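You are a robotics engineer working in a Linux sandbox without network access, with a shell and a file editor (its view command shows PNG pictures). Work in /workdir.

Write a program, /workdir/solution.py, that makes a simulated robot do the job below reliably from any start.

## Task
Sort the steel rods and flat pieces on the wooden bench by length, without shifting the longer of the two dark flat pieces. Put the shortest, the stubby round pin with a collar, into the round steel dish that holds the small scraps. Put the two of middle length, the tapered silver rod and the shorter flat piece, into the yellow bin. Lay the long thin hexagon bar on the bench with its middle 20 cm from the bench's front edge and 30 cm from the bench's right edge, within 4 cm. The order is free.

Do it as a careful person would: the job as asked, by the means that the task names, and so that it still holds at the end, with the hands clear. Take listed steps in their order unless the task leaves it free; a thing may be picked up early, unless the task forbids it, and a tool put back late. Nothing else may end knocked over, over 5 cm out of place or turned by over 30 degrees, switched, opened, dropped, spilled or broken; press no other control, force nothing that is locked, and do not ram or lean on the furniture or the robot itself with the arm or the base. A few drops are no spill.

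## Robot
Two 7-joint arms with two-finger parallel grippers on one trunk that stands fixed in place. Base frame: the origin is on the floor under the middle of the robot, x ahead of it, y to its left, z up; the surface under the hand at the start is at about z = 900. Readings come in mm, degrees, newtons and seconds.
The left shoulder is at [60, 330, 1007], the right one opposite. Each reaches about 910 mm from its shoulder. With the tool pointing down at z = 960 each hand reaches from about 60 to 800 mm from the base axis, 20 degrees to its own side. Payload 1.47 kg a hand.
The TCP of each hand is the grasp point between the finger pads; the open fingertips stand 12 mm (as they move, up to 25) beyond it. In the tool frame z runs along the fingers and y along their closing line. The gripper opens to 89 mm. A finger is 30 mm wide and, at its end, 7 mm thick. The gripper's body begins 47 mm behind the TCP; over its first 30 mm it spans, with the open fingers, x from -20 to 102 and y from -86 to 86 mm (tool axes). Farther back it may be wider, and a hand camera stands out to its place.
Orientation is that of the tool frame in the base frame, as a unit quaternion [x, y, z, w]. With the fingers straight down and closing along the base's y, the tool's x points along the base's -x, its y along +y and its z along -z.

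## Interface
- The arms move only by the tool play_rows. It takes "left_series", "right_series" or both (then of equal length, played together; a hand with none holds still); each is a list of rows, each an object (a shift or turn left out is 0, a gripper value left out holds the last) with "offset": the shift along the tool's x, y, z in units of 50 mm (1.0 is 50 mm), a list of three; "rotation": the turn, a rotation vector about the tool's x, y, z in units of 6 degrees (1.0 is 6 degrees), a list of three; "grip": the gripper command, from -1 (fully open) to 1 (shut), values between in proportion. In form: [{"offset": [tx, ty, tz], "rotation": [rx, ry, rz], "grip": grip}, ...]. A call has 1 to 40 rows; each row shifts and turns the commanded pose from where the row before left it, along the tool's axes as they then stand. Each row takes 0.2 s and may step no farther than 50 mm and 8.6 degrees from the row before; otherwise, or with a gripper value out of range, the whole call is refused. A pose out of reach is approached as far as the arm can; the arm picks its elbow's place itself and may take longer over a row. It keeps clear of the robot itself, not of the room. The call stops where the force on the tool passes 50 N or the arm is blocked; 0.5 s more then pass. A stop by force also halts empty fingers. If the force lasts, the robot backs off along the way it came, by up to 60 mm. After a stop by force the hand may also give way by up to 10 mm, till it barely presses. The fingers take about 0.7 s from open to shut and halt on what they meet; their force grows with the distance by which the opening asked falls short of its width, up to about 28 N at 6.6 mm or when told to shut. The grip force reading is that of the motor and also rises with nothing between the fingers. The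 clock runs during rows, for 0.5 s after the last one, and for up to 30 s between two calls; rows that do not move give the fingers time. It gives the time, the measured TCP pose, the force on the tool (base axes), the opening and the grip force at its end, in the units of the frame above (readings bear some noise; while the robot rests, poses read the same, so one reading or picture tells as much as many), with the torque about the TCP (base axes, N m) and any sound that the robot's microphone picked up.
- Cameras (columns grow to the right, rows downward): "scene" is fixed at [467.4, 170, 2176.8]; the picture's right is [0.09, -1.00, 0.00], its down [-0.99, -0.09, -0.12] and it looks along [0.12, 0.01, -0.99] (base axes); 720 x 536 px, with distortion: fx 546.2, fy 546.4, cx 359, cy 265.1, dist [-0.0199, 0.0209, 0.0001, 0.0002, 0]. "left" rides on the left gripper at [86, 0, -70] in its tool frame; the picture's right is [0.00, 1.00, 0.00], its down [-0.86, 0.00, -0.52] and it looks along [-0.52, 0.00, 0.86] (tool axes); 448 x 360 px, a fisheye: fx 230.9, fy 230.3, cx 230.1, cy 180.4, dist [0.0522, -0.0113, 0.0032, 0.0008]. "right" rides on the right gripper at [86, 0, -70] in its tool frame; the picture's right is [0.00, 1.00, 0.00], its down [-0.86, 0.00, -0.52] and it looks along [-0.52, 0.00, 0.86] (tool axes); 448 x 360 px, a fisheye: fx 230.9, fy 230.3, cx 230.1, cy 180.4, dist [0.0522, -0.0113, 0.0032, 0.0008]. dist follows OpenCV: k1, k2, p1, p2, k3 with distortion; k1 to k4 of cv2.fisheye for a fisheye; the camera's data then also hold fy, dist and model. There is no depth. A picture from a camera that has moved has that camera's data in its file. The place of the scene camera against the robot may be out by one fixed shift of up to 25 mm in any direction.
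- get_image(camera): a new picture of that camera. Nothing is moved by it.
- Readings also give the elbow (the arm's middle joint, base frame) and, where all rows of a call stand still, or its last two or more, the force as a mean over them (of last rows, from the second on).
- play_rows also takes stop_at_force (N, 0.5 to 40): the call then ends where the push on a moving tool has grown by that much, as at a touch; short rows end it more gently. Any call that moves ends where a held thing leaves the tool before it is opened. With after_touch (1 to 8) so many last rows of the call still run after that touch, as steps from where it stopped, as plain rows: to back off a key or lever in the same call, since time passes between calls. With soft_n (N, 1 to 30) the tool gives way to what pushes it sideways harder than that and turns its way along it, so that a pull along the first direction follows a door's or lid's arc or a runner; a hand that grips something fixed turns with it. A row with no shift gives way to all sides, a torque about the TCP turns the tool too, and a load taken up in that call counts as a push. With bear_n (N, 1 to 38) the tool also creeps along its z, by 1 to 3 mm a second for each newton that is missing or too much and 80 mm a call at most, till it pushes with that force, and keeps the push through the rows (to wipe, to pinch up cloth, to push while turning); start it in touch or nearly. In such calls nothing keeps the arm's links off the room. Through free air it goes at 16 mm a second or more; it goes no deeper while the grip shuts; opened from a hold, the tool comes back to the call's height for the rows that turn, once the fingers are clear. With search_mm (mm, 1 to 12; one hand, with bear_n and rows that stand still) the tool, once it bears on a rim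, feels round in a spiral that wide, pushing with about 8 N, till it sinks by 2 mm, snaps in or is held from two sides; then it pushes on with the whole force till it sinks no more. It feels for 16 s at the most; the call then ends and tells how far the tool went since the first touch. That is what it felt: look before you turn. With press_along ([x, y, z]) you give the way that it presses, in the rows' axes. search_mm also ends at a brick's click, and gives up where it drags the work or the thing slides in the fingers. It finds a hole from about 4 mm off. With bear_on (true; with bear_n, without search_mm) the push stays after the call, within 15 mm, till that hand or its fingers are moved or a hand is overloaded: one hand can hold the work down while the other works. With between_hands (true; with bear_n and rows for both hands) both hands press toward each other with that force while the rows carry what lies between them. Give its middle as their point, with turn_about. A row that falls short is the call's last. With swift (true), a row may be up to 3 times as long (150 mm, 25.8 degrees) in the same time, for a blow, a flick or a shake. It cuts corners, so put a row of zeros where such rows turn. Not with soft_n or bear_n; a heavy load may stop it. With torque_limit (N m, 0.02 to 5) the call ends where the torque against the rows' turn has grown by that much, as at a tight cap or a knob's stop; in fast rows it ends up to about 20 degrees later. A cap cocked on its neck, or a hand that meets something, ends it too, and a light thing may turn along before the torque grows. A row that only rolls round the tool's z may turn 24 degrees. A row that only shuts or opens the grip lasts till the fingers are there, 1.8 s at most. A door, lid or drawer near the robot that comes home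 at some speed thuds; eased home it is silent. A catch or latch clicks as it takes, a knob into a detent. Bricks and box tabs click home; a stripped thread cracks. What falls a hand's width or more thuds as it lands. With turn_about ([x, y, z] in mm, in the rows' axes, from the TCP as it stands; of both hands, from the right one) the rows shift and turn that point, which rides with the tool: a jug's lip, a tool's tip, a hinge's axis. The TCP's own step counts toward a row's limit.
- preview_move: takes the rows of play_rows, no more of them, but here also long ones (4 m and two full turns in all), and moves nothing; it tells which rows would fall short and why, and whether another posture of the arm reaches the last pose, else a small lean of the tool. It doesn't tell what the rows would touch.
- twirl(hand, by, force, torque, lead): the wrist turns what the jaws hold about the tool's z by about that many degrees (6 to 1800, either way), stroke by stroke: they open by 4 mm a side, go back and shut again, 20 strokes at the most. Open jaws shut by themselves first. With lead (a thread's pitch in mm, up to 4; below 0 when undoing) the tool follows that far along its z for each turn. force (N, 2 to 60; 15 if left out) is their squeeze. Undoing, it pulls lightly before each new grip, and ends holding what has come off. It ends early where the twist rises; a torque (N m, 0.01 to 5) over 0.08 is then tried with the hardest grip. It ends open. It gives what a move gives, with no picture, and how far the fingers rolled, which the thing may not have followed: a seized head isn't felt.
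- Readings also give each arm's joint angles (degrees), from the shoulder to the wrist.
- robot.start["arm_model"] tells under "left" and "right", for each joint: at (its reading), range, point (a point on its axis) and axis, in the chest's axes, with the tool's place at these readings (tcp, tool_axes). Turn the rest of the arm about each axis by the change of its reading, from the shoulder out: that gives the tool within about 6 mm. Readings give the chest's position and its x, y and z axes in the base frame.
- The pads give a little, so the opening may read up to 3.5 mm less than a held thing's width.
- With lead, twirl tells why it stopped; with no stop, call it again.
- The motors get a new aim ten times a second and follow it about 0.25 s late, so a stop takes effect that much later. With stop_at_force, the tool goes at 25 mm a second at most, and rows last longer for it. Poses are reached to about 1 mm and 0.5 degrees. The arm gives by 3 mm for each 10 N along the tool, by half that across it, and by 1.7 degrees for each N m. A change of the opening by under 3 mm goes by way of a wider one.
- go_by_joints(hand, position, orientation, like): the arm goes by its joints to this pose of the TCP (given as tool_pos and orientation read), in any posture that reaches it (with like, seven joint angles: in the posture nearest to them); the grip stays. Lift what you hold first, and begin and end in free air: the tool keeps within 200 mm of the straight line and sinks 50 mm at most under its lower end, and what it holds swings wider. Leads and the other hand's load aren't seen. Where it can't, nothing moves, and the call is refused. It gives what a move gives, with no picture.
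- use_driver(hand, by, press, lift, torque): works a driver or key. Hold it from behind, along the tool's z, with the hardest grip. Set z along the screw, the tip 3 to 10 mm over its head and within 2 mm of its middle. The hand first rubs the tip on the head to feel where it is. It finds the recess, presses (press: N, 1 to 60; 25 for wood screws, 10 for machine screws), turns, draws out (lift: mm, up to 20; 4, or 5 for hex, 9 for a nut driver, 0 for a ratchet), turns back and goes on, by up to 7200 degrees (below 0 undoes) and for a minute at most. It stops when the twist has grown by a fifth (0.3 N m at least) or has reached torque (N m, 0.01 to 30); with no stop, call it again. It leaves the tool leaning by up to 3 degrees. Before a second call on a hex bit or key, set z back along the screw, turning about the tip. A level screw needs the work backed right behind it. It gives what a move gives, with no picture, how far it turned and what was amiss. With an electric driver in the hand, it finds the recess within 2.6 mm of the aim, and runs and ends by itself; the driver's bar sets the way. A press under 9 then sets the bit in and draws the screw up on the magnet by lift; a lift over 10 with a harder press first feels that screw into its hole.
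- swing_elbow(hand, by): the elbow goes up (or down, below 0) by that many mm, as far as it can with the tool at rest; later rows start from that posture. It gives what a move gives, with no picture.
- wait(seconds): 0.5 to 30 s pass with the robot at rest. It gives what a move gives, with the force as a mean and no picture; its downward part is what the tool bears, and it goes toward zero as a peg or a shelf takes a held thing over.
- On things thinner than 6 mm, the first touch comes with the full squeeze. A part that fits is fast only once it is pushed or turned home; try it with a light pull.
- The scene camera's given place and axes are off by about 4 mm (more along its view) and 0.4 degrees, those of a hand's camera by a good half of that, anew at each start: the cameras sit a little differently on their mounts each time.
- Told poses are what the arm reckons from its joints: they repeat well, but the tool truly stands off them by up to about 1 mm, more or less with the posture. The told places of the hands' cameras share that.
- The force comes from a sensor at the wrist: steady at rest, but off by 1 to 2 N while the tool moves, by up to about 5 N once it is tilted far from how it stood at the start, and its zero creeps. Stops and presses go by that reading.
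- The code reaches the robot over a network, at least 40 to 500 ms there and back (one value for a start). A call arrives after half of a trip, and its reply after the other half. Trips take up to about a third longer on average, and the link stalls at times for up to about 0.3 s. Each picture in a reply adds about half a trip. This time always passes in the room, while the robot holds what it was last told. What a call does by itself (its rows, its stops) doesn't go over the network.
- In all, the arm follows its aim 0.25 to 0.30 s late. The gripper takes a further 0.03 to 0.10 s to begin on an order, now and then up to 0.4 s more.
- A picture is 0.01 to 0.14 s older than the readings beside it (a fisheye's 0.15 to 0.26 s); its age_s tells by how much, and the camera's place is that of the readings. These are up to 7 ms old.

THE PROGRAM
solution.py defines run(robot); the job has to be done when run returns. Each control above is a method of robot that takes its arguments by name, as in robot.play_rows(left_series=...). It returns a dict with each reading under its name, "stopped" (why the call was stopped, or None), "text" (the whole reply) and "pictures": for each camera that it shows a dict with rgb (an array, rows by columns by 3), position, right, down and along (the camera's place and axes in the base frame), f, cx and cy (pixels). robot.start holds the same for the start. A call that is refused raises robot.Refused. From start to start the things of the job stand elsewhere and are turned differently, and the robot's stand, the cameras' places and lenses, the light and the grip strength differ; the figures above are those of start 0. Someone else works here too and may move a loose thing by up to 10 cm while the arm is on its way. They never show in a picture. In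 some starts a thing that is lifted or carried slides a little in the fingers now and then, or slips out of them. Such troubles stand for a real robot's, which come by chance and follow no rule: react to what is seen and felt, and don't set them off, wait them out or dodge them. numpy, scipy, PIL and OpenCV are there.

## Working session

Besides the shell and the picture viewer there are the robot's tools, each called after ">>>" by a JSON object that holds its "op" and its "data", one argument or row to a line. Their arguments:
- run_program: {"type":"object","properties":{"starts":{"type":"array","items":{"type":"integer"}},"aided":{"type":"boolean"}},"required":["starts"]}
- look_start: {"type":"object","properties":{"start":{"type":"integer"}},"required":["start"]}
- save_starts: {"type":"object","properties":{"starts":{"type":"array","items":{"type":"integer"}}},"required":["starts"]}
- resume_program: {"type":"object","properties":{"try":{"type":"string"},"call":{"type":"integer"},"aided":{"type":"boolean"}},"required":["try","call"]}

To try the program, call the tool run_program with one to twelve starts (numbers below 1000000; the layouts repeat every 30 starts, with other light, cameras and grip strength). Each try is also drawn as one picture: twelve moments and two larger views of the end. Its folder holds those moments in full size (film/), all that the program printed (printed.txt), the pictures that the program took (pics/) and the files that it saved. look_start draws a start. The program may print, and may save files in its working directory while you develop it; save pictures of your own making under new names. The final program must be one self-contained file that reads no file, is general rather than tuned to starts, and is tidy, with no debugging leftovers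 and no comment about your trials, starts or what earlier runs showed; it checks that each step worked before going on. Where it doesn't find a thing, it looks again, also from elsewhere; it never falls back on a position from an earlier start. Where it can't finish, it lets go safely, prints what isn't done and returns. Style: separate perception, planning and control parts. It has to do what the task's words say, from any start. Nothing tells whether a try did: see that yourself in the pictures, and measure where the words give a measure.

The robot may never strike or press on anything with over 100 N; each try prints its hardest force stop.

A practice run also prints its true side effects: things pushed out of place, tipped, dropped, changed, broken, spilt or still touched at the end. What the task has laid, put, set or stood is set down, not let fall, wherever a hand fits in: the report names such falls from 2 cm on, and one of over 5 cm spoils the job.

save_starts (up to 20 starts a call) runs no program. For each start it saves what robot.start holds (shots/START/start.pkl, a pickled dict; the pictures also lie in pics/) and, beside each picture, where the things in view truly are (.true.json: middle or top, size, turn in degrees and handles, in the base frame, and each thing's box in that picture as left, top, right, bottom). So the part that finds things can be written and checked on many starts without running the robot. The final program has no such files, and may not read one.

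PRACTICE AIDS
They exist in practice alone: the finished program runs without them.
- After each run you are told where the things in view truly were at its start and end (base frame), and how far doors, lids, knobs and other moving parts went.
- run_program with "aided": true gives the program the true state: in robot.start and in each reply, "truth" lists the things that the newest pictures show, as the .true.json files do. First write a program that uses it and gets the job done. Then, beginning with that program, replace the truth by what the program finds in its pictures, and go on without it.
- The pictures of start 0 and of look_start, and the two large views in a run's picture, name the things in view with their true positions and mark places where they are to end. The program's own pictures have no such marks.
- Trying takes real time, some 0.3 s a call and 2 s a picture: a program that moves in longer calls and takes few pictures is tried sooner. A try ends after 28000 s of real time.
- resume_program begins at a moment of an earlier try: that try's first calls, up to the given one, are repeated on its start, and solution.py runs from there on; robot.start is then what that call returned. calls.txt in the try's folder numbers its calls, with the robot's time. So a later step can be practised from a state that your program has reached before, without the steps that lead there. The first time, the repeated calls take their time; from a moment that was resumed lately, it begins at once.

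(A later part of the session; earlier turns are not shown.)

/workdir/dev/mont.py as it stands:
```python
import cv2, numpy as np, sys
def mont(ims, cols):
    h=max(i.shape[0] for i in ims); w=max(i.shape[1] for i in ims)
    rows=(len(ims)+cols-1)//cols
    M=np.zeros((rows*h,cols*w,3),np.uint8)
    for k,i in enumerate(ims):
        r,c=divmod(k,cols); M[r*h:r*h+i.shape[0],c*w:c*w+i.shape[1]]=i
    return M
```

View /workdir/v/m0.png

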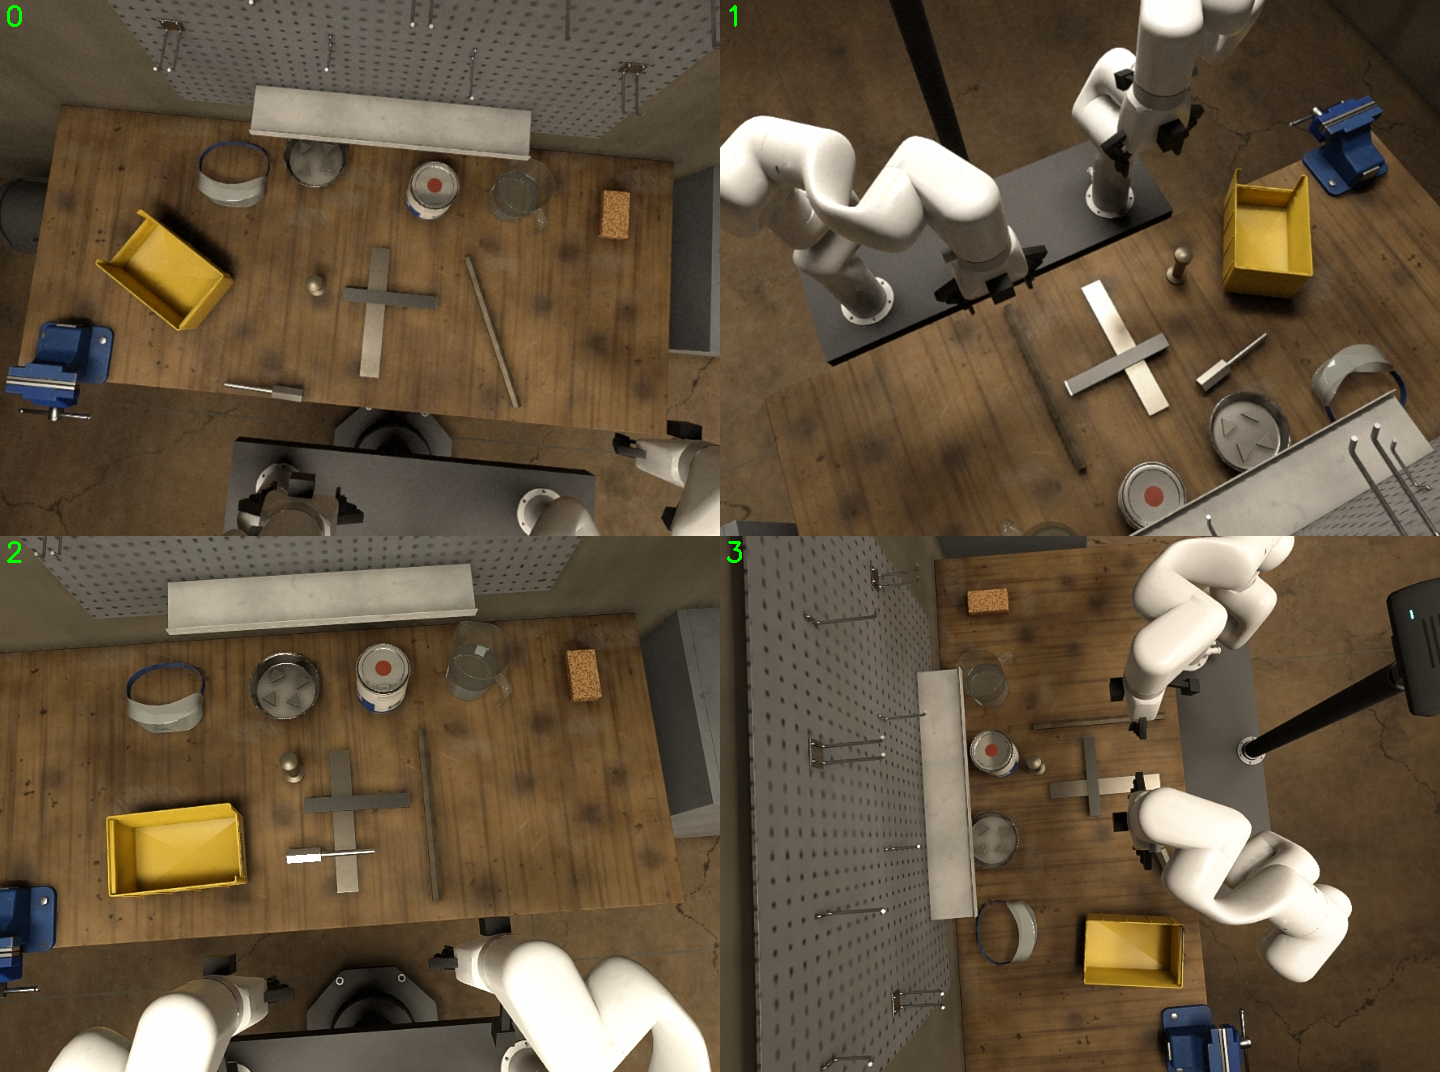

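View /workdir/v/m4.png

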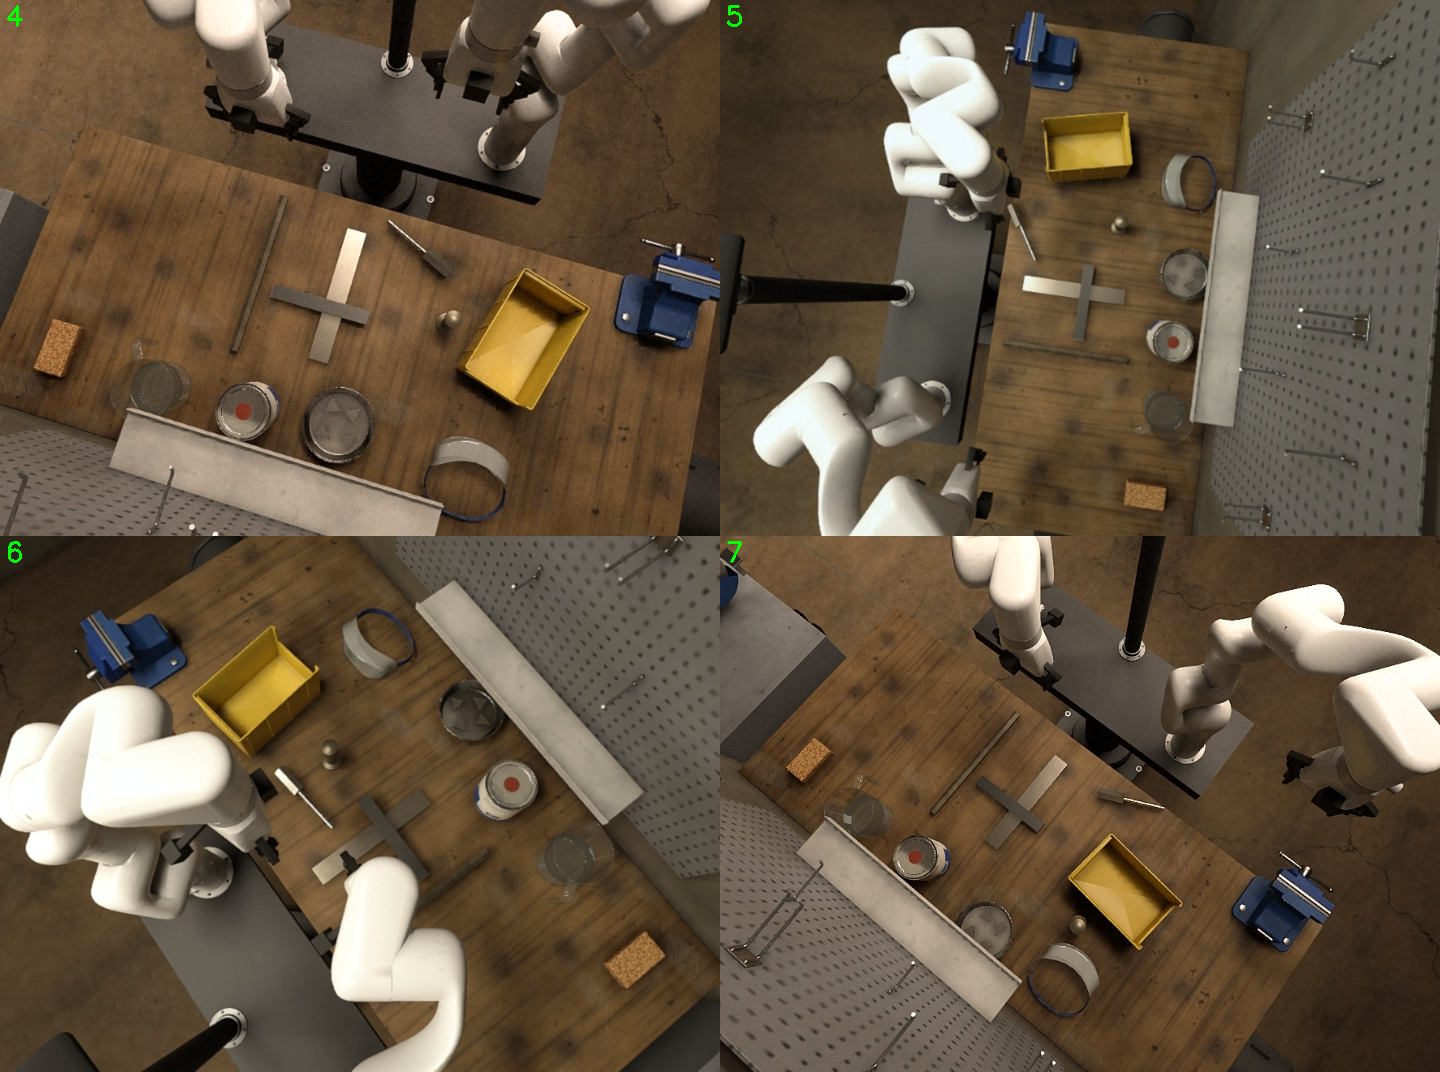

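View /workdir/v/m8.png

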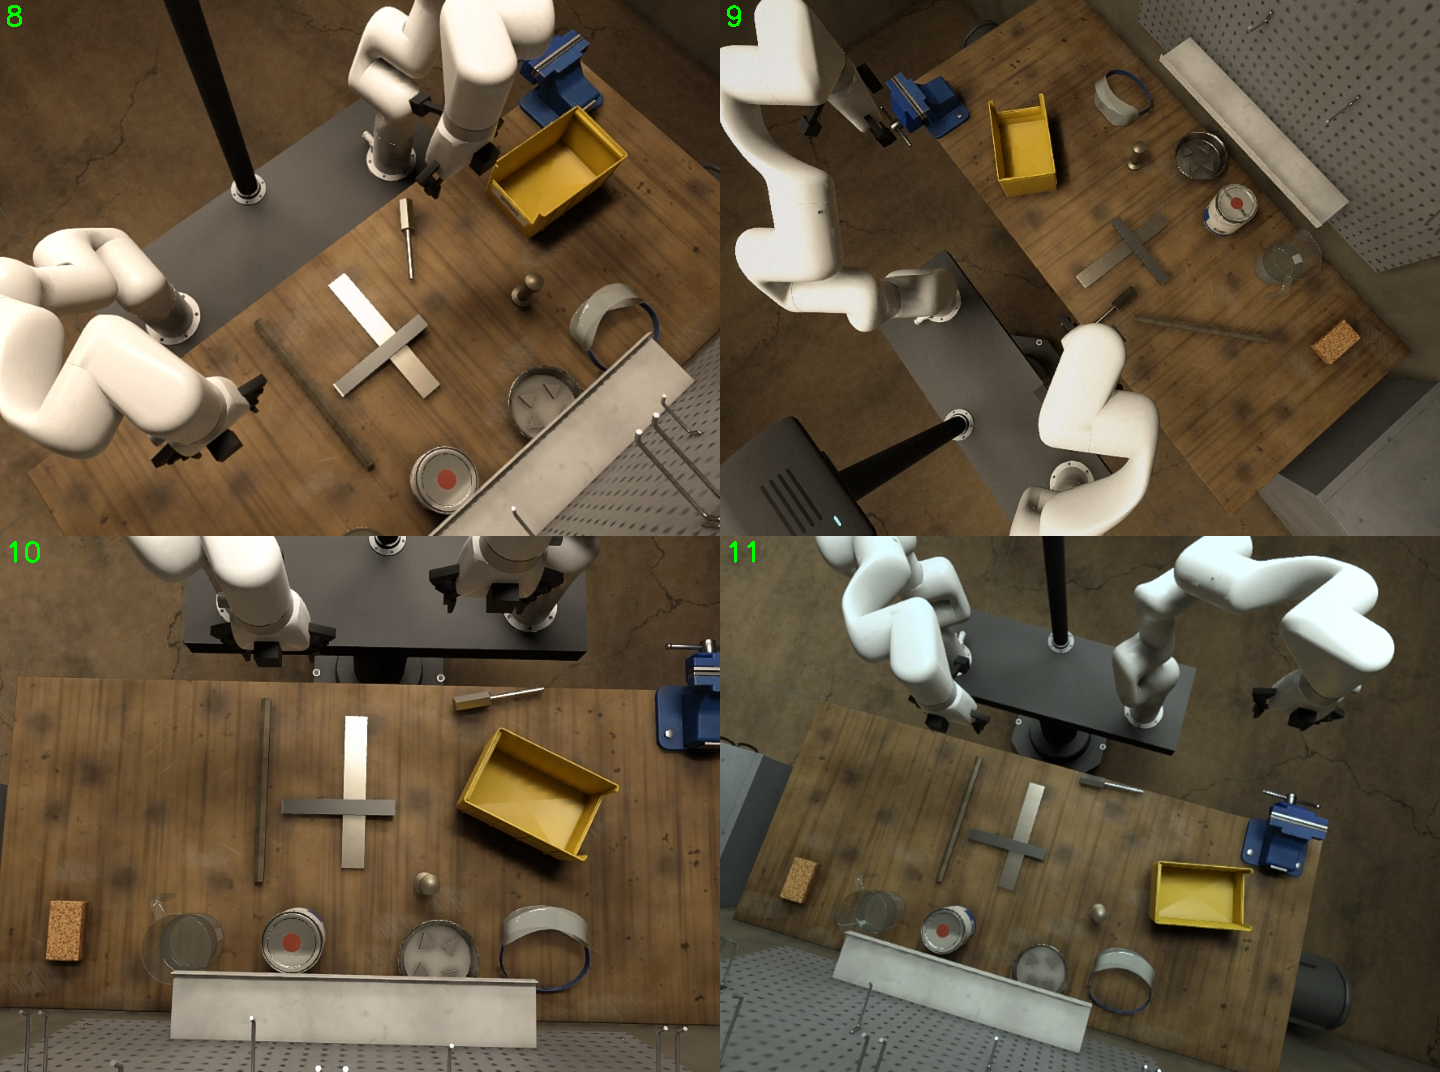

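View /workdir/v/m12.png

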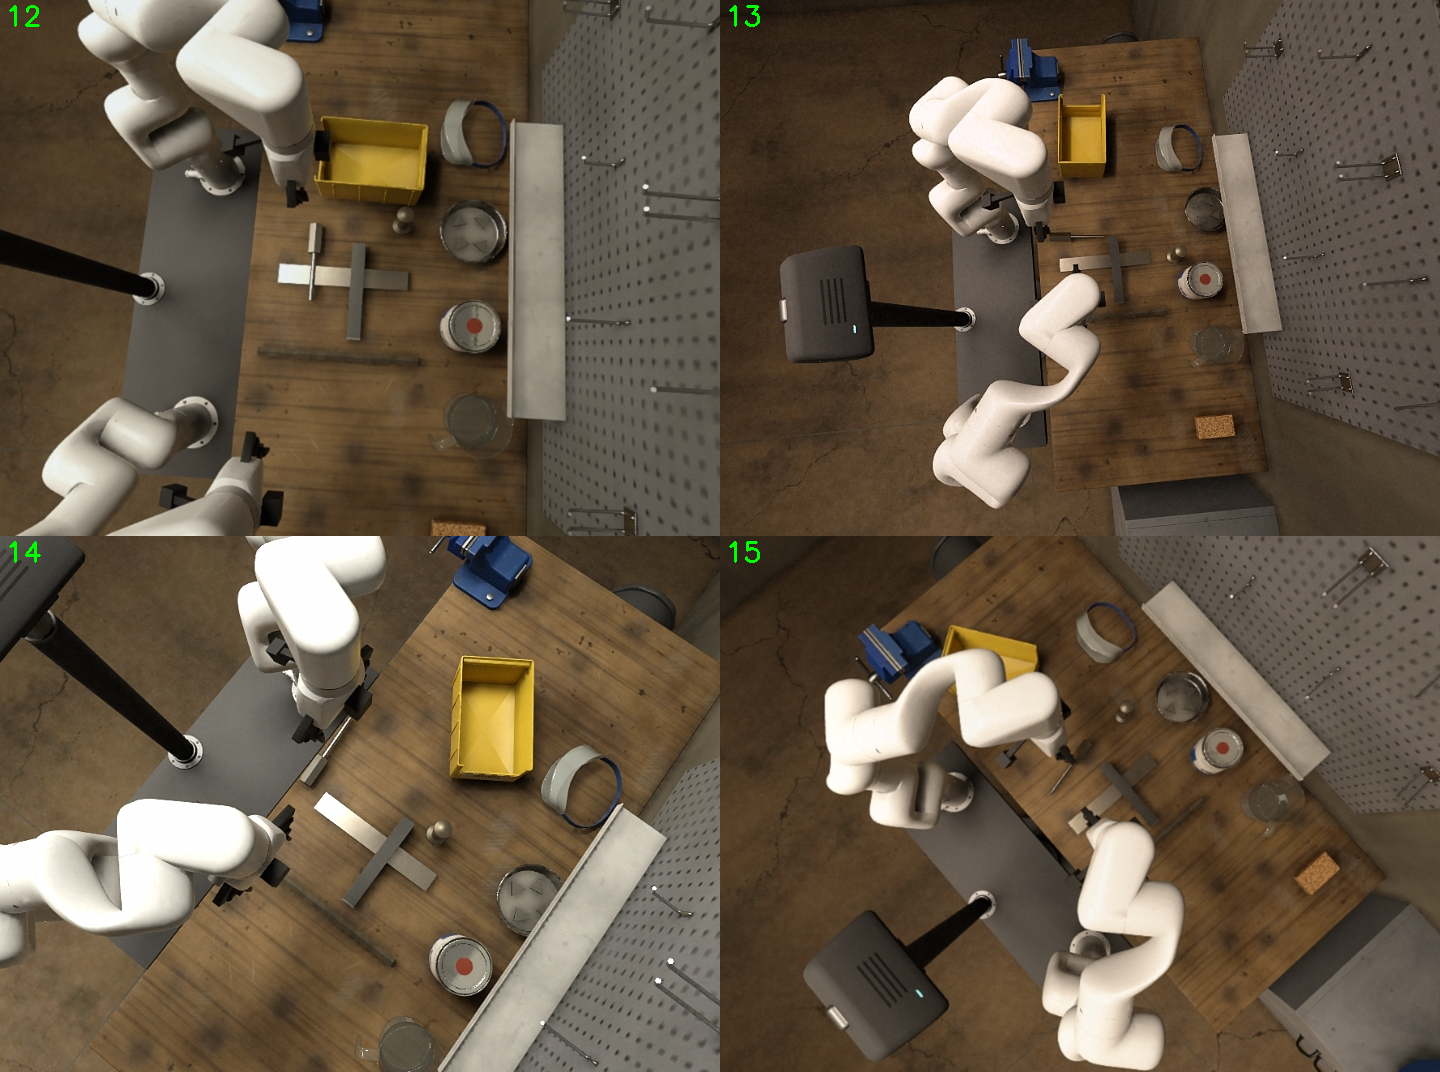

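View /workdir/v/m16.png

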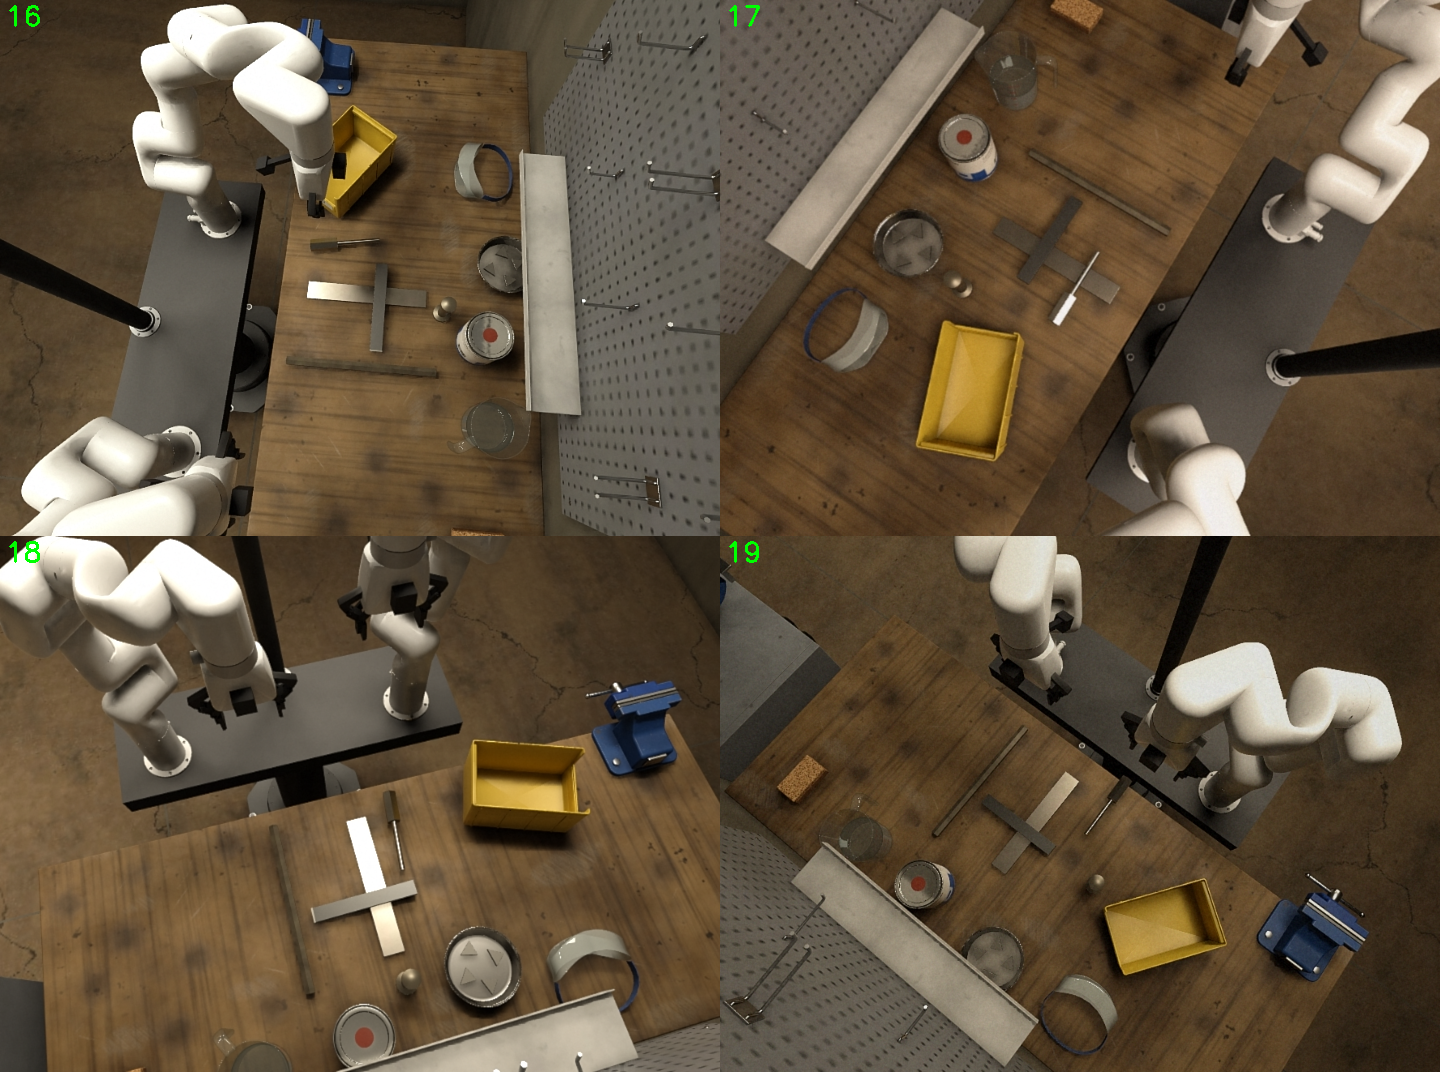

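```bash
cd /workdir; cat > dev/tab.py <<'E'
import json,glob,pickle,sys,os
def truth(s):
    T={}
    for c in ('scene','left','right'):
        p=f'shots/{s}/pics/000_{c}.true.json'
        for t in json.load(open(p))['things']:
            T.setdefault(t['name'],t)
    return T
if __name__=='__main__':
    S=sorted(int(x) for x in os.listdir('shots'))
    names=sorted({n for s in S for n in truth(s)})
    for n in names:
        print(n)
        for s in S:
            t=truth(s).get(n)
            if t: print('  ',s,*[t[k] for k in ('centre','top','size','yaw','tilt','foot_top_z') if k in t])
    for s in S:
        d=pickle.load(open(f'shots/{s}/start.pkl','rb'))
        p=d['pictures']['scene']
        print(s,d['left_tool_pos'],d['right_tool_pos'],d['chest position'],p['position'],p['f'],p['rgb'].shape,d['pictures']['left']['f'],d['pictures']['left']['rgb'].shape)
E
python3 dev/tab.py
```

```text
drift pin
   0 [320.0, 375.0, 914.0] [180.0, 32.0, 28.0] 87.0 0 [900.0, 928.0]
   1 [599.0, 321.0, 914.0] [180.0, 32.0, 28.0] 100.0 0 [900.0, 928.0]
   2 [550.0, 70.0, 914.0] [180.0, 32.0, 28.0] -90.0 0 [900.0, 928.0]
   3 [246.0, 254.0, 914.0] [180.0, 32.0, 28.0] -71.0 0 [900.0, 928.0]
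   4 [419.0, 183.0, 914.0] [180.0, 32.0, 28.0] -115.0 0 [900.0, 928.0]
   5 [298.0, 237.0, 914.0] [180.0, 32.0, 28.0] -58.0 0 [900.0, 928.0]
   6 [351.0, 296.0, 914.0] [180.0, 32.0, 28.0] -84.0 0 [900.0, 928.0]
   7 [346.0, 310.0, 914.0] [180.0, 32.0, 28.0] 114.0 0 [900.0, 928.0]
   8 [299.0, 163.0, 914.0] [180.0, 32.0, 28.0] -37.0 0 [900.0, 928.0]
   9 [430.0, -21.0, 914.0] [180.0, 32.0, 28.0] -176.0 0 [900.0, 928.0]
   10 [327.0, 221.0, 914.0] [180.0, 32.0, 28.0] 101.0 0 [900.0, 928.0]
   11 [367.0, 291.0, 914.0] [180.0, 32.0, 28.0] 93.0 0 [900.0, 928.0]
   12 [350.0, 70.0, 914.0] [180.0, 32.0, 28.0] -90.0 0 [900.0, 928.0]
   13 [335.0, 228.0, 914.0] [180.0, 32.0, 28.0] -5.0 0 [900.0, 928.0]
   14 [219.0, 188.0, 914.0] [180.0, 32.0, 28.0] 93.0 0 [900.0, 928.0]
   15 [376.0, 125.0, 914.0] [180.0, 32.0, 28.0] -167.0 0 [900.0, 928.0]
   16 [453.0, 221.0, 914.0] [180.0, 32.0, 28.0] 10.0 0 [900.0, 928.0]
   17 [400.0, 120.0, 914.0] [180.0, 32.0, 28.0] -90.0 0 [900.0, 928.0]
   18 [471.0, 166.0, 914.0] [180.0, 32.0, 28.0] -7.0 0 [900.0, 928.0]
   19 [330.0, 108.0, 914.0] [180.0, 32.0, 28.0] 1.0 0 [900.0, 928.0]
fitting bench top
   0 [625.0, 80.0, 900.0] [1248.0, 638.0] -90.0
   1 [575.0, 80.0, 900.0] [1248.0, 638.0] -90.0
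   2 [725.0, -20.0, 900.0] [1248.0, 638.0] -90.0
   3 [475.0, 30.0, 900.0] [1248.0, 638.0] -90.0
   4 [675.0, -20.0, 900.0] [1248.0, 638.0] -90.0
   5 [575.0, 30.0, 900.0] [1248.0, 638.0] -90.0
   6 [525.0, 80.0, 900.0] [1248.0, 638.0] -90.0
   7 [625.0, 30.0, 900.0] [1248.0, 638.0] -90.0
   8 [525.0, -70.0, 900.0] [1248.0, 638.0] -90.0
   9 [675.0, 30.0, 900.0] [1248.0, 638.0] -90.0
   10 [625.0, -120.0, 900.0] [1248.0, 638.0] -90.0
   11 [675.0, 30.0, 900.0] [1248.0, 638.0] -90.0
   12 [525.0, -20.0, 900.0] [1248.0, 638.0] -90.0
   13 [525.0, 80.0, 900.0] [1248.0, 638.0] -90.0
   14 [525.0, 30.0, 900.0] [1248.0, 638.0] -90.0
   15 [525.0, -70.0, 900.0] [1248.0, 638.0] -90.0
   16 [625.0, 30.0, 900.0] [1248.0, 638.0] -90.0
   17 [575.0, 30.0, 900.0] [1248.0, 638.0] -90.0
   18 [675.0, 30.0, 900.0] [1248.0, 638.0] -90.0
   19 [575.0, -70.0, 900.0] [1248.0, 638.0] -90.0
flat bar
   0 [520.0, 140.0, 904.0] [300.0, 45.0, 8.0] -180.0 0 [900.0, 908.0]
   1 [470.0, 140.0, 904.0] [300.0, 45.0, 8.0] 180.0 0 [900.0, 908.0]
   2 [620.0, 40.0, 904.0] [300.0, 45.0, 8.0] 180.0 0 [900.0, 908.0]
   3 [370.0, 90.0, 904.0] [300.0, 45.0, 8.0] 180.0 0 [900.0, 908.0]
   4 [570.0, 40.0, 904.0] [300.0, 45.0, 8.0] -180.0 0 [900.0, 908.0]
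   5 [470.0, 90.0, 904.0] [300.0, 45.0, 8.0] -180.0 0 [900.0, 908.0]
   6 [420.0, 140.0, 904.0] [300.0, 45.0, 8.0] 180.0 0 [900.0, 908.0]
   7 [520.0, 90.0, 904.0] [300.0, 45.0, 8.0] 180.0 0 [900.0, 908.0]
   8 [420.0, -10.0, 904.0] [300.0, 45.0, 8.0] -180.0 0 [900.0, 908.0]
   9 [570.0, 90.0, 904.0] [300.0, 45.0, 8.0] 180.0 0 [900.0, 908.0]
   10 [520.0, -60.0, 904.0] [300.0, 45.0, 8.0] 180.0 0 [900.0, 908.0]
   11 [570.0, 90.0, 904.0] [300.0, 45.0, 8.0] 180.0 0 [900.0, 908.0]
   12 [420.0, 40.0, 904.0] [300.0, 45.0, 8.0] -180.0 0 [900.0, 908.0]
   13 [420.0, 140.0, 904.0] [300.0, 45.0, 8.0] 180.0 0 [900.0, 908.0]
   14 [420.0, 90.0, 904.0] [300.0, 45.0, 8.0] -180.0 0 [900.0, 908.0]
   15 [420.0, -10.0, 904.0] [300.0, 45.0, 8.0] 180.0 0 [900.0, 908.0]
   16 [520.0, 90.0, 904.0] [300.0, 45.0, 8.0] -180.0 0 [900.0, 908.0]
   17 [470.0, 90.0, 904.0] [300.0, 45.0, 8.0] -180.0 0 [900.0, 908.0]
   18 [570.0, 90.0, 904.0] [300.0, 45.0, 8.0] -180.0 0 [900.0, 908.0]
   19 [470.0, -10.0, 904.0] [300.0, 45.0, 8.0] -180.0 0 [900.0, 908.0]
hexagon bar
   0 [501.0, -133.0, 910.0] [360.0, 22.0, 19.0] -158.0 0 [900.0, 919.0]
   1 [470.0, -40.0, 910.0] [360.0, 22.0, 19.0] 180.0 0 [900.0, 919.0]
   2 [620.0, -140.0, 910.0] [360.0, 22.0, 19.0] 180.0 0 [900.0, 919.0]
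   3 [370.0, -90.0, 910.0] [360.0, 22.0, 19.0] 180.0 0 [900.0, 919.0]
   4 [570.0, -140.0, 910.0] [360.0, 22.0, 19.0] -180.0 0 [900.0, 919.0]
   5 [470.0, -90.0, 910.0] [360.0, 22.0, 19.0] -180.0 0 [900.0, 919.0]
   6 [420.0, -40.0, 910.0] [360.0, 22.0, 19.0] 180.0 0 [900.0, 919.0]
   7 [520.0, -90.0, 910.0] [360.0, 22.0, 19.0] 180.0 0 [900.0, 919.0]
   8 [420.0, -190.0, 910.0] [360.0, 22.0, 19.0] -180.0 0 [900.0, 919.0]
   9 [595.0, -206.0, 910.0] [360.0, 22.0, 19.0] -48.0 0 [900.0, 919.0]
   10 [520.0, -240.0, 910.0] [360.0, 22.0, 19.0] 180.0 0 [900.0, 919.0]
   11 [570.0, -90.0, 910.0] [360.0, 22.0, 19.0] 180.0 0 [900.0, 919.0]
   12 [420.0, -140.0, 910.0] [360.0, 22.0, 19.0] 180.0 0 [900.0, 919.0]
   13 [420.0, -40.0, 910.0] [360.0, 22.0, 19.0] 180.0 0 [900.0, 919.0]
   14 [420.0, -90.0, 910.0] [360.0, 22.0, 19.0] -180.0 0 [900.0, 919.0]
   15 [420.0, -190.0, 910.0] [360.0, 22.0, 19.0] 180.0 0 [900.0, 919.0]
   16 [520.0, -90.0, 910.0] [360.0, 22.0, 19.0] -180.0 0 [900.0, 919.0]
   17 [470.0, -90.0, 910.0] [360.0, 22.0, 19.0] -180.0 0 [900.0, 919.0]
   18 [570.0, -90.0, 910.0] [360.0, 22.0, 19.0] -180.0 0 [900.0, 919.0]
   19 [470.0, -190.0, 910.0] [360.0, 22.0, 19.0] -180.0 0 [900.0, 919.0]
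lid
   1 [750.0, 40.0, 1019.0] [99.0, 99.0, 4.0] 180.0 0 [1018.0, 1021.0]
   3 [650.0, -10.0, 1019.0] [99.0, 99.0, 4.0] 180.0 0 [1018.0, 1021.0]
   6 [700.0, 40.0, 1019.0] [99.0, 99.0, 4.0] 180.0 0 [1018.0, 1021.0]
   8 [700.0, -110.0, 1019.0] [99.0, 99.0, 4.0] -180.0 0 [1018.0, 1021.0]
   13 [700.0, 40.0, 1019.0] [99.0, 99.0, 4.0] 180.0 0 [1018.0, 1021.0]
locating pin
   0 [565.0, 280.0, 955.0] [44.0, 44.0, 110.0] 102.0 0 [900.0, 1010.0]
   1 [384.0, 316.0, 955.0] [44.0, 44.0, 110.0] -65.0 0 [900.0, 1010.0]
   2 [727.0, 138.0, 955.0] [44.0, 44.0, 110.0] 7.0 0 [900.0, 1010.0]
   3 [549.0, 25.0, 955.0] [44.0, 44.0, 110.0] -20.0 0 [900.0, 1010.0]
   4 [565.0, 284.0, 955.0] [44.0, 44.0, 110.0] 94.0 0 [900.0, 1010.0]
   5 [574.0, 293.0, 955.0] [44.0, 44.0, 110.0] 157.0 0 [900.0, 1010.0]
   6 [451.0, 334.0, 955.0] [44.0, 44.0, 110.0] 24.0 0 [900.0, 1010.0]
   7 [686.0, 397.0, 955.0] [44.0, 44.0, 110.0] -174.0 0 [900.0, 1010.0]
   8 [542.0, 262.0, 955.0] [44.0, 44.0, 110.0] -180.0 0 [900.0, 1010.0]
   9 [760.0, 270.0, 955.0] [44.0, 44.0, 110.0] 67.0 0 [900.0, 1010.0]
   10 [696.0, 79.0, 955.0] [44.0, 44.0, 110.0] -128.0 0 [900.0, 1010.0]
   11 [711.0, 348.0, 955.0] [44.0, 44.0, 110.0] -38.0 0 [900.0, 1010.0]
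   12 [550.0, 170.0, 955.0] [44.0, 44.0, 110.0] 180.0 0 [900.0, 1010.0]
   13 [645.0, 134.0, 955.0] [44.0, 44.0, 110.0] 71.0 0 [900.0, 1010.0]
   14 [518.0, 181.0, 955.0] [44.0, 44.0, 110.0] 78.0 0 [900.0, 1010.0]
   15 [590.0, 139.0, 955.0] [44.0, 44.0, 110.0] -77.0 0 [900.0, 1010.0]
   16 [710.0, 57.0, 955.0] [44.0, 44.0, 110.0] -84.0 0 [900.0, 1010.0]
   17 [607.0, 248.0, 955.0] [44.0, 44.0, 110.0] -86.0 0 [900.0, 1010.0]
   18 [779.0, 98.0, 955.0] [44.0, 44.0, 110.0] 81.0 0 [900.0, 1010.0]
   19 [504.0, 203.0, 955.0] [44.0, 44.0, 110.0] -83.0 0 [900.0, 1010.0]
offcut bin
   0 [561.0, 608.0, 962.0] [150.0, 235.0, 125.0] 148.0 0 [900.0, 1025.0]
   1 [402.0, 509.0, 962.0] [150.0, 235.0, 125.0] -123.0 0 [900.0, 1025.0]
   2 [569.0, 362.0, 962.0] [150.0, 235.0, 125.0] 2.0 0 [900.0, 1025.0]
   3 [343.0, 510.0, 962.0] [150.0, 235.0, 125.0] 83.0 0 [900.0, 1025.0]
   4 [561.0, 430.0, 962.0] [150.0, 235.0, 125.0] 73.0 0 [900.0, 1025.0]
   5 [448.0, 494.0, 962.0] [150.0, 235.0, 125.0] -77.0 0 [900.0, 1025.0]
   6 [408.0, 541.0, 962.0] [150.0, 235.0, 125.0] 98.0 0 [900.0, 1025.0]
   7 [552.0, 433.0, 962.0] [150.0, 235.0, 125.0] 173.0 0 [900.0, 1025.0]
   8 [392.0, 482.0, 962.0] [150.0, 235.0, 125.0] -3.0 0 [900.0, 1025.0]
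   9 [525.0, 480.0, 962.0] [150.0, 235.0, 125.0] 151.0 0 [900.0, 1025.0]
   10 [532.0, 271.0, 962.0] [150.0, 235.0, 125.0] 154.0 0 [900.0, 1025.0]
   11 [595.0, 581.0, 962.0] [150.0, 235.0, 125.0] -169.0 0 [900.0, 1025.0]
   12 [469.0, 299.0, 962.0] [150.0, 235.0, 125.0] -92.0 0 [900.0, 1025.0]
   13 [381.0, 552.0, 962.0] [150.0, 235.0, 125.0] 175.0 0 [900.0, 1025.0]
   14 [465.0, 437.0, 962.0] [150.0, 235.0, 125.0] 33.0 0 [900.0, 1025.0]
   15 [386.0, 465.0, 962.0] [150.0, 235.0, 125.0] 35.0 0 [900.0, 1025.0]
   16 [438.0, 426.0, 962.0] [150.0, 235.0, 125.0] -35.0 0 [900.0, 1025.0]
   17 [457.0, 405.0, 962.0] [150.0, 235.0, 125.0] 22.0 0 [900.0, 1025.0]
   18 [464.0, 448.0, 962.0] [150.0, 235.0, 125.0] 160.0 0 [900.0, 1025.0]
   19 [488.0, 378.0, 962.0] [150.0, 235.0, 125.0] 53.0 0 [900.0, 1025.0]
sawn flat bar
   0 [553.0, 109.0, 912.0] [220.0, 30.0, 10.0] -90.0 4 [900.0, 925.0]
   1 [503.0, 109.0, 912.0] [220.0, 30.0, 10.0] -90.0 4 [900.0, 925.0]
   2 [653.0, 9.0, 912.0] [220.0, 30.0, 10.0] -90.0 4 [900.0, 925.0]
   3 [403.0, 59.0, 912.0] [220.0, 30.0, 10.0] -90.0 4 [900.0, 925.0]
   4 [603.0, 9.0, 912.0] [220.0, 30.0, 10.0] -90.0 4 [900.0, 925.0]
   5 [503.0, 59.0, 912.0] [220.0, 30.0, 10.0] -90.0 4 [900.0, 925.0]
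   6 [453.0, 109.0, 912.0] [220.0, 30.0, 10.0] -90.0 4 [900.0, 925.0]
   7 [553.0, 59.0, 912.0] [220.0, 30.0, 10.0] -90.0 4 [900.0, 925.0]
   8 [453.0, -41.0, 912.0] [220.0, 30.0, 10.0] -90.0 4 [900.0, 925.0]
   9 [603.0, 59.0, 912.0] [220.0, 30.0, 10.0] -90.0 4 [900.0, 925.0]
   10 [552.0, -91.0, 912.0] [220.0, 30.0, 10.0] -90.0 4 [900.0, 925.0]
   11 [603.0, 59.0, 912.0] [220.0, 30.0, 10.0] -90.0 4 [900.0, 925.0]
   12 [453.0, 9.0, 912.0] [220.0, 30.0, 10.0] -90.0 4 [900.0, 925.0]
   13 [453.0, 109.0, 912.0] [220.0, 30.0, 10.0] -90.0 4 [900.0, 925.0]
   14 [453.0, 59.0, 912.0] [220.0, 30.0, 10.0] -90.0 4 [900.0, 925.0]
   15 [452.0, -41.0, 912.0] [220.0, 30.0, 10.0] -90.0 4 [900.0, 925.0]
   16 [553.0, 59.0, 912.0] [220.0, 30.0, 10.0] -90.0 4 [900.0, 925.0]
   17 [503.0, 59.0, 912.0] [220.0, 30.0, 10.0] -90.0 4 [900.0, 925.0]
   18 [603.0, 59.0, 912.0] [220.0, 30.0, 10.0] -90.0 4 [900.0, 925.0]
   19 [503.0, -41.0, 912.0] [220.0, 30.0, 10.0] -90.0 4 [900.0, 925.0]
scrap dish
   0 [866.0, 313.0, 921.0] [150.0, 146.0, 42.0] -173.0 0 [900.0, 942.0]
   1 [731.0, 265.0, 921.0] [150.0, 146.0, 42.0] -93.0 0 [900.0, 942.0]
   2 [910.0, 146.0, 921.0] [150.0, 146.0, 42.0] 163.0 0 [900.0, 942.0]
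   3 [684.0, 210.0, 921.0] [150.0, 146.0, 42.0] 81.0 0 [900.0, 942.0]
   4 [830.0, 121.0, 921.0] [150.0, 146.0, 42.0] 87.0 0 [900.0, 942.0]
   5 [784.0, 180.0, 921.0] [150.0, 146.0, 42.0] -112.0 0 [900.0, 942.0]
   6 [773.0, 232.0, 921.0] [150.0, 146.0, 42.0] -122.0 0 [900.0, 942.0]
   7 [845.0, 222.0, 921.0] [150.0, 146.0, 42.0] 85.0 0 [900.0, 942.0]
   8 [729.0, 136.0, 921.0] [150.0, 146.0, 42.0] 155.0 0 [900.0, 942.0]
   9 [909.0, 163.0, 921.0] [150.0, 146.0, 42.0] 153.0 0 [900.0, 942.0]
   10 [836.0, 103.0, 921.0] [150.0, 146.0, 42.0] 83.0 0 [900.0, 942.0]
   11 [899.0, 243.0, 921.0] [150.0, 146.0, 42.0] -83.0 0 [900.0, 942.0]
   12 [710.0, 160.0, 921.0] [150.0, 146.0, 42.0] 180.0 0 [900.0, 942.0]
   13 [771.0, 278.0, 921.0] [150.0, 146.0, 42.0] 13.0 0 [900.0, 942.0]
   14 [755.0, 184.0, 921.0] [150.0, 146.0, 42.0] 44.0 0 [900.0, 942.0]
   15 [742.0, 66.0, 921.0] [150.0, 146.0, 42.0] -134.0 0 [900.0, 942.0]
   16 [865.0, 189.0, 921.0] [150.0, 146.0, 42.0] -32.0 0 [900.0, 942.0]
   17 [750.0, 230.0, 921.0] [150.0, 146.0, 42.0] -132.0 0 [900.0, 942.0]
   18 [789.0, 246.0, 921.0] [150.0, 146.0, 42.0] -119.0 0 [900.0, 942.0]
   19 [789.0, 118.0, 921.0] [150.0, 146.0, 42.0] 154.0 0 [900.0, 942.0]
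tin of primer
   3 [650.0, -10.0, 958.0] [106.0, 106.0, 117.0] 180.0 0 [900.0, 1017.0]
   8 [700.0, -110.0, 958.0] [106.0, 106.0, 117.0] -180.0 0 [900.0, 1017.0]
vice jaw
   7 [305.0, 770.0, 970.0]
   9 [355.0, 770.0, 970.0]
   11 [355.0, 770.0, 970.0]
   17 [255.0, 770.0, 970.0]
vice screw bar
   7 [230.0, 770.0, 946.0]
   9 [280.0, 770.0, 946.0]
   11 [280.0, 770.0, 946.0]
   17 [180.0, 770.0, 946.0]
water jug
   8 [700.0, -310.0, 972.0] [173.0, 120.0, 145.0] -150.0 0 [900.0, 1045.0]
0 [221.5, 231.8, 1327.4] [326.8, -330.4, 1230.2] [-0.0, 0.2, 1007.0] [ 467.4  170.  2176.8] 546.2 (536, 720, 3) 230.9 (360, 448, 3)
1 [302.3, 248.7, 1274.7] [387.3, -58.1, 1215.5] [-0.1, 0.0, 1007.0] [ 752.9  -84.3 2041.4] 573.8 (536, 720, 3) 230.9 (360, 448, 3)
2 [338.9, 196.3, 1247.4] [359.9, -153.4, 1216.1] [0.0, -0.0, 1007.1] [ 436.8   36.2 2056.2] 557.0 (536, 720, 3) 230.9 (360, 448, 3)
3 [335.8, 201.5, 1268.5] [318.7, -33.7, 1244.0] [0.0, -0.0, 1006.8] [ 450.9  207.3 2134.1] 453.6 (536, 720, 3) 230.9 (360, 448, 3)
4 [264.9, 179.9, 1317.2] [367.0, -136.4, 1239.7] [-0.1, 0.1, 1007.0] [ 703.   134.9 2089. ] 542.6 (536, 720, 3) 230.9 (360, 448, 3)
5 [289.1, 264.3, 1236.2] [326.9, -329.9, 1236.5] [-0.2, 0.1, 1007.0] [ 470.2   77.1 2138.2] 417.9 (536, 720, 3) 230.9 (360, 448, 3)
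6 [238.4, 213.8, 1333.2] [319.9, 11.8, 1253.3] [0.1, -0.0, 1006.9] [ 287.4   -7.2 2120.3] 551.4 (536, 720, 3) 230.9 (360, 448, 3)
7 [220.0, 576.1, 1310.6] [319.9, -18.8, 1216.0] [0.1, -0.1, 1006.9] [ 609.5  353.8 2140. ] 462.4 (536, 720, 3) 230.9 (360, 448, 3)
8 [344.1, 187.1, 1237.9] [434.2, -329.5, 1238.5] [0.1, 0.1, 1007.0] [ 608.4 -241.6 2118.6] 611.2 (536, 720, 3) 230.9 (360, 448, 3)
9 [253.6, 551.0, 1283.4] [311.7, -75.2, 1271.5] [0.0, 0.1, 1007.1] [ 309.2  -59.9 2062.2] 428.9 (536, 720, 3) 230.9 (360, 448, 3)
10 [296.4, 121.9, 1275.8] [351.3, -171.7, 1216.1] [0.0, 0.0, 1007.0] [ 663.7  -50.7 2096.2] 608.5 (536, 720, 3) 230.9 (360, 448, 3)
11 [219.1, 576.8, 1290.1] [384.9, -71.2, 1215.7] [0.1, 0.0, 1007.0] [ 645.3  282.7 2161. ] 449.9 (536, 720, 3) 230.9 (360, 448, 3)
12 [354.4, 166.6, 1251.4] [326.8, -330.0, 1251.7] [-0.0, -0.0, 1006.9] [ 485.  -137.  2038.3] 485.8 (536, 720, 3) 230.9 (360, 448, 3)
13 [256.4, 192.3, 1332.5] [320.2, -10.3, 1215.9] [0.1, -0.0, 1007.0] [ 305.5  -56.6 2117.5] 370.4 (536, 720, 3) 230.9 (360, 448, 3)
14 [269.1, 173.9, 1302.7] [312.6, -69.6, 1253.2] [-0.0, 0.0, 1006.8] [ 465.2  -48.  2127.5] 562.7 (536, 720, 3) 230.9 (360, 448, 3)
15 [355.0, 164.8, 1250.3] [308.9, -84.1, 1289.2] [0.0, -0.1, 1007.0] [ 286.9  -35.  2144.4] 437.6 (536, 720, 3) 230.9 (360, 448, 3)
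16 [410.0, 212.5, 1216.2] [327.1, -329.9, 1229.6] [-0.2, -0.1, 1006.9] [ 529.4 -221.4 2055.6] 464.4 (536, 720, 3) 230.9 (360, 448, 3)
17 [295.6, 654.2, 1216.2] [327.0, -330.1, 1229.7] [0.0, 0.0, 1006.9] [ 275.5  288.1 2113.2] 570.2 (536, 720, 3) 230.9 (360, 448, 3)
18 [255.6, 194.0, 1324.0] [314.4, -63.6, 1247.4] [-0.1, 0.2, 1006.9] [ 812.    -8.9 2038.4] 540.2 (536, 720, 3) 230.9 (360, 448, 3)
19 [279.7, 155.2, 1288.0] [299.0, -113.9, 1279.0] [-0.0, -0.0, 1006.9] [ 598.8  203.5 2119.7] 482.8 (536, 720, 3) 230.9 (360, 448, 3)
```

```bash
cd /workdir; python3 -c "
import sys; sys.path.insert(0,'dev')
from mont import *
ims=[]
for s in (3,8,12,16):
    i=cv2.imread(f'shots/{s}/pics/000_left.png'); i=cv2.resize(i,None,fx=1.7,fy=1.7,interpolation=cv2.INTER_CUBIC); cv2.putText(i,str(s),(5,25),0,0.9,(0,255,0),2); ims.append(i)
cv2.imwrite('v/a.png',mont(ims,2))
"
```

```text
(no output)
```

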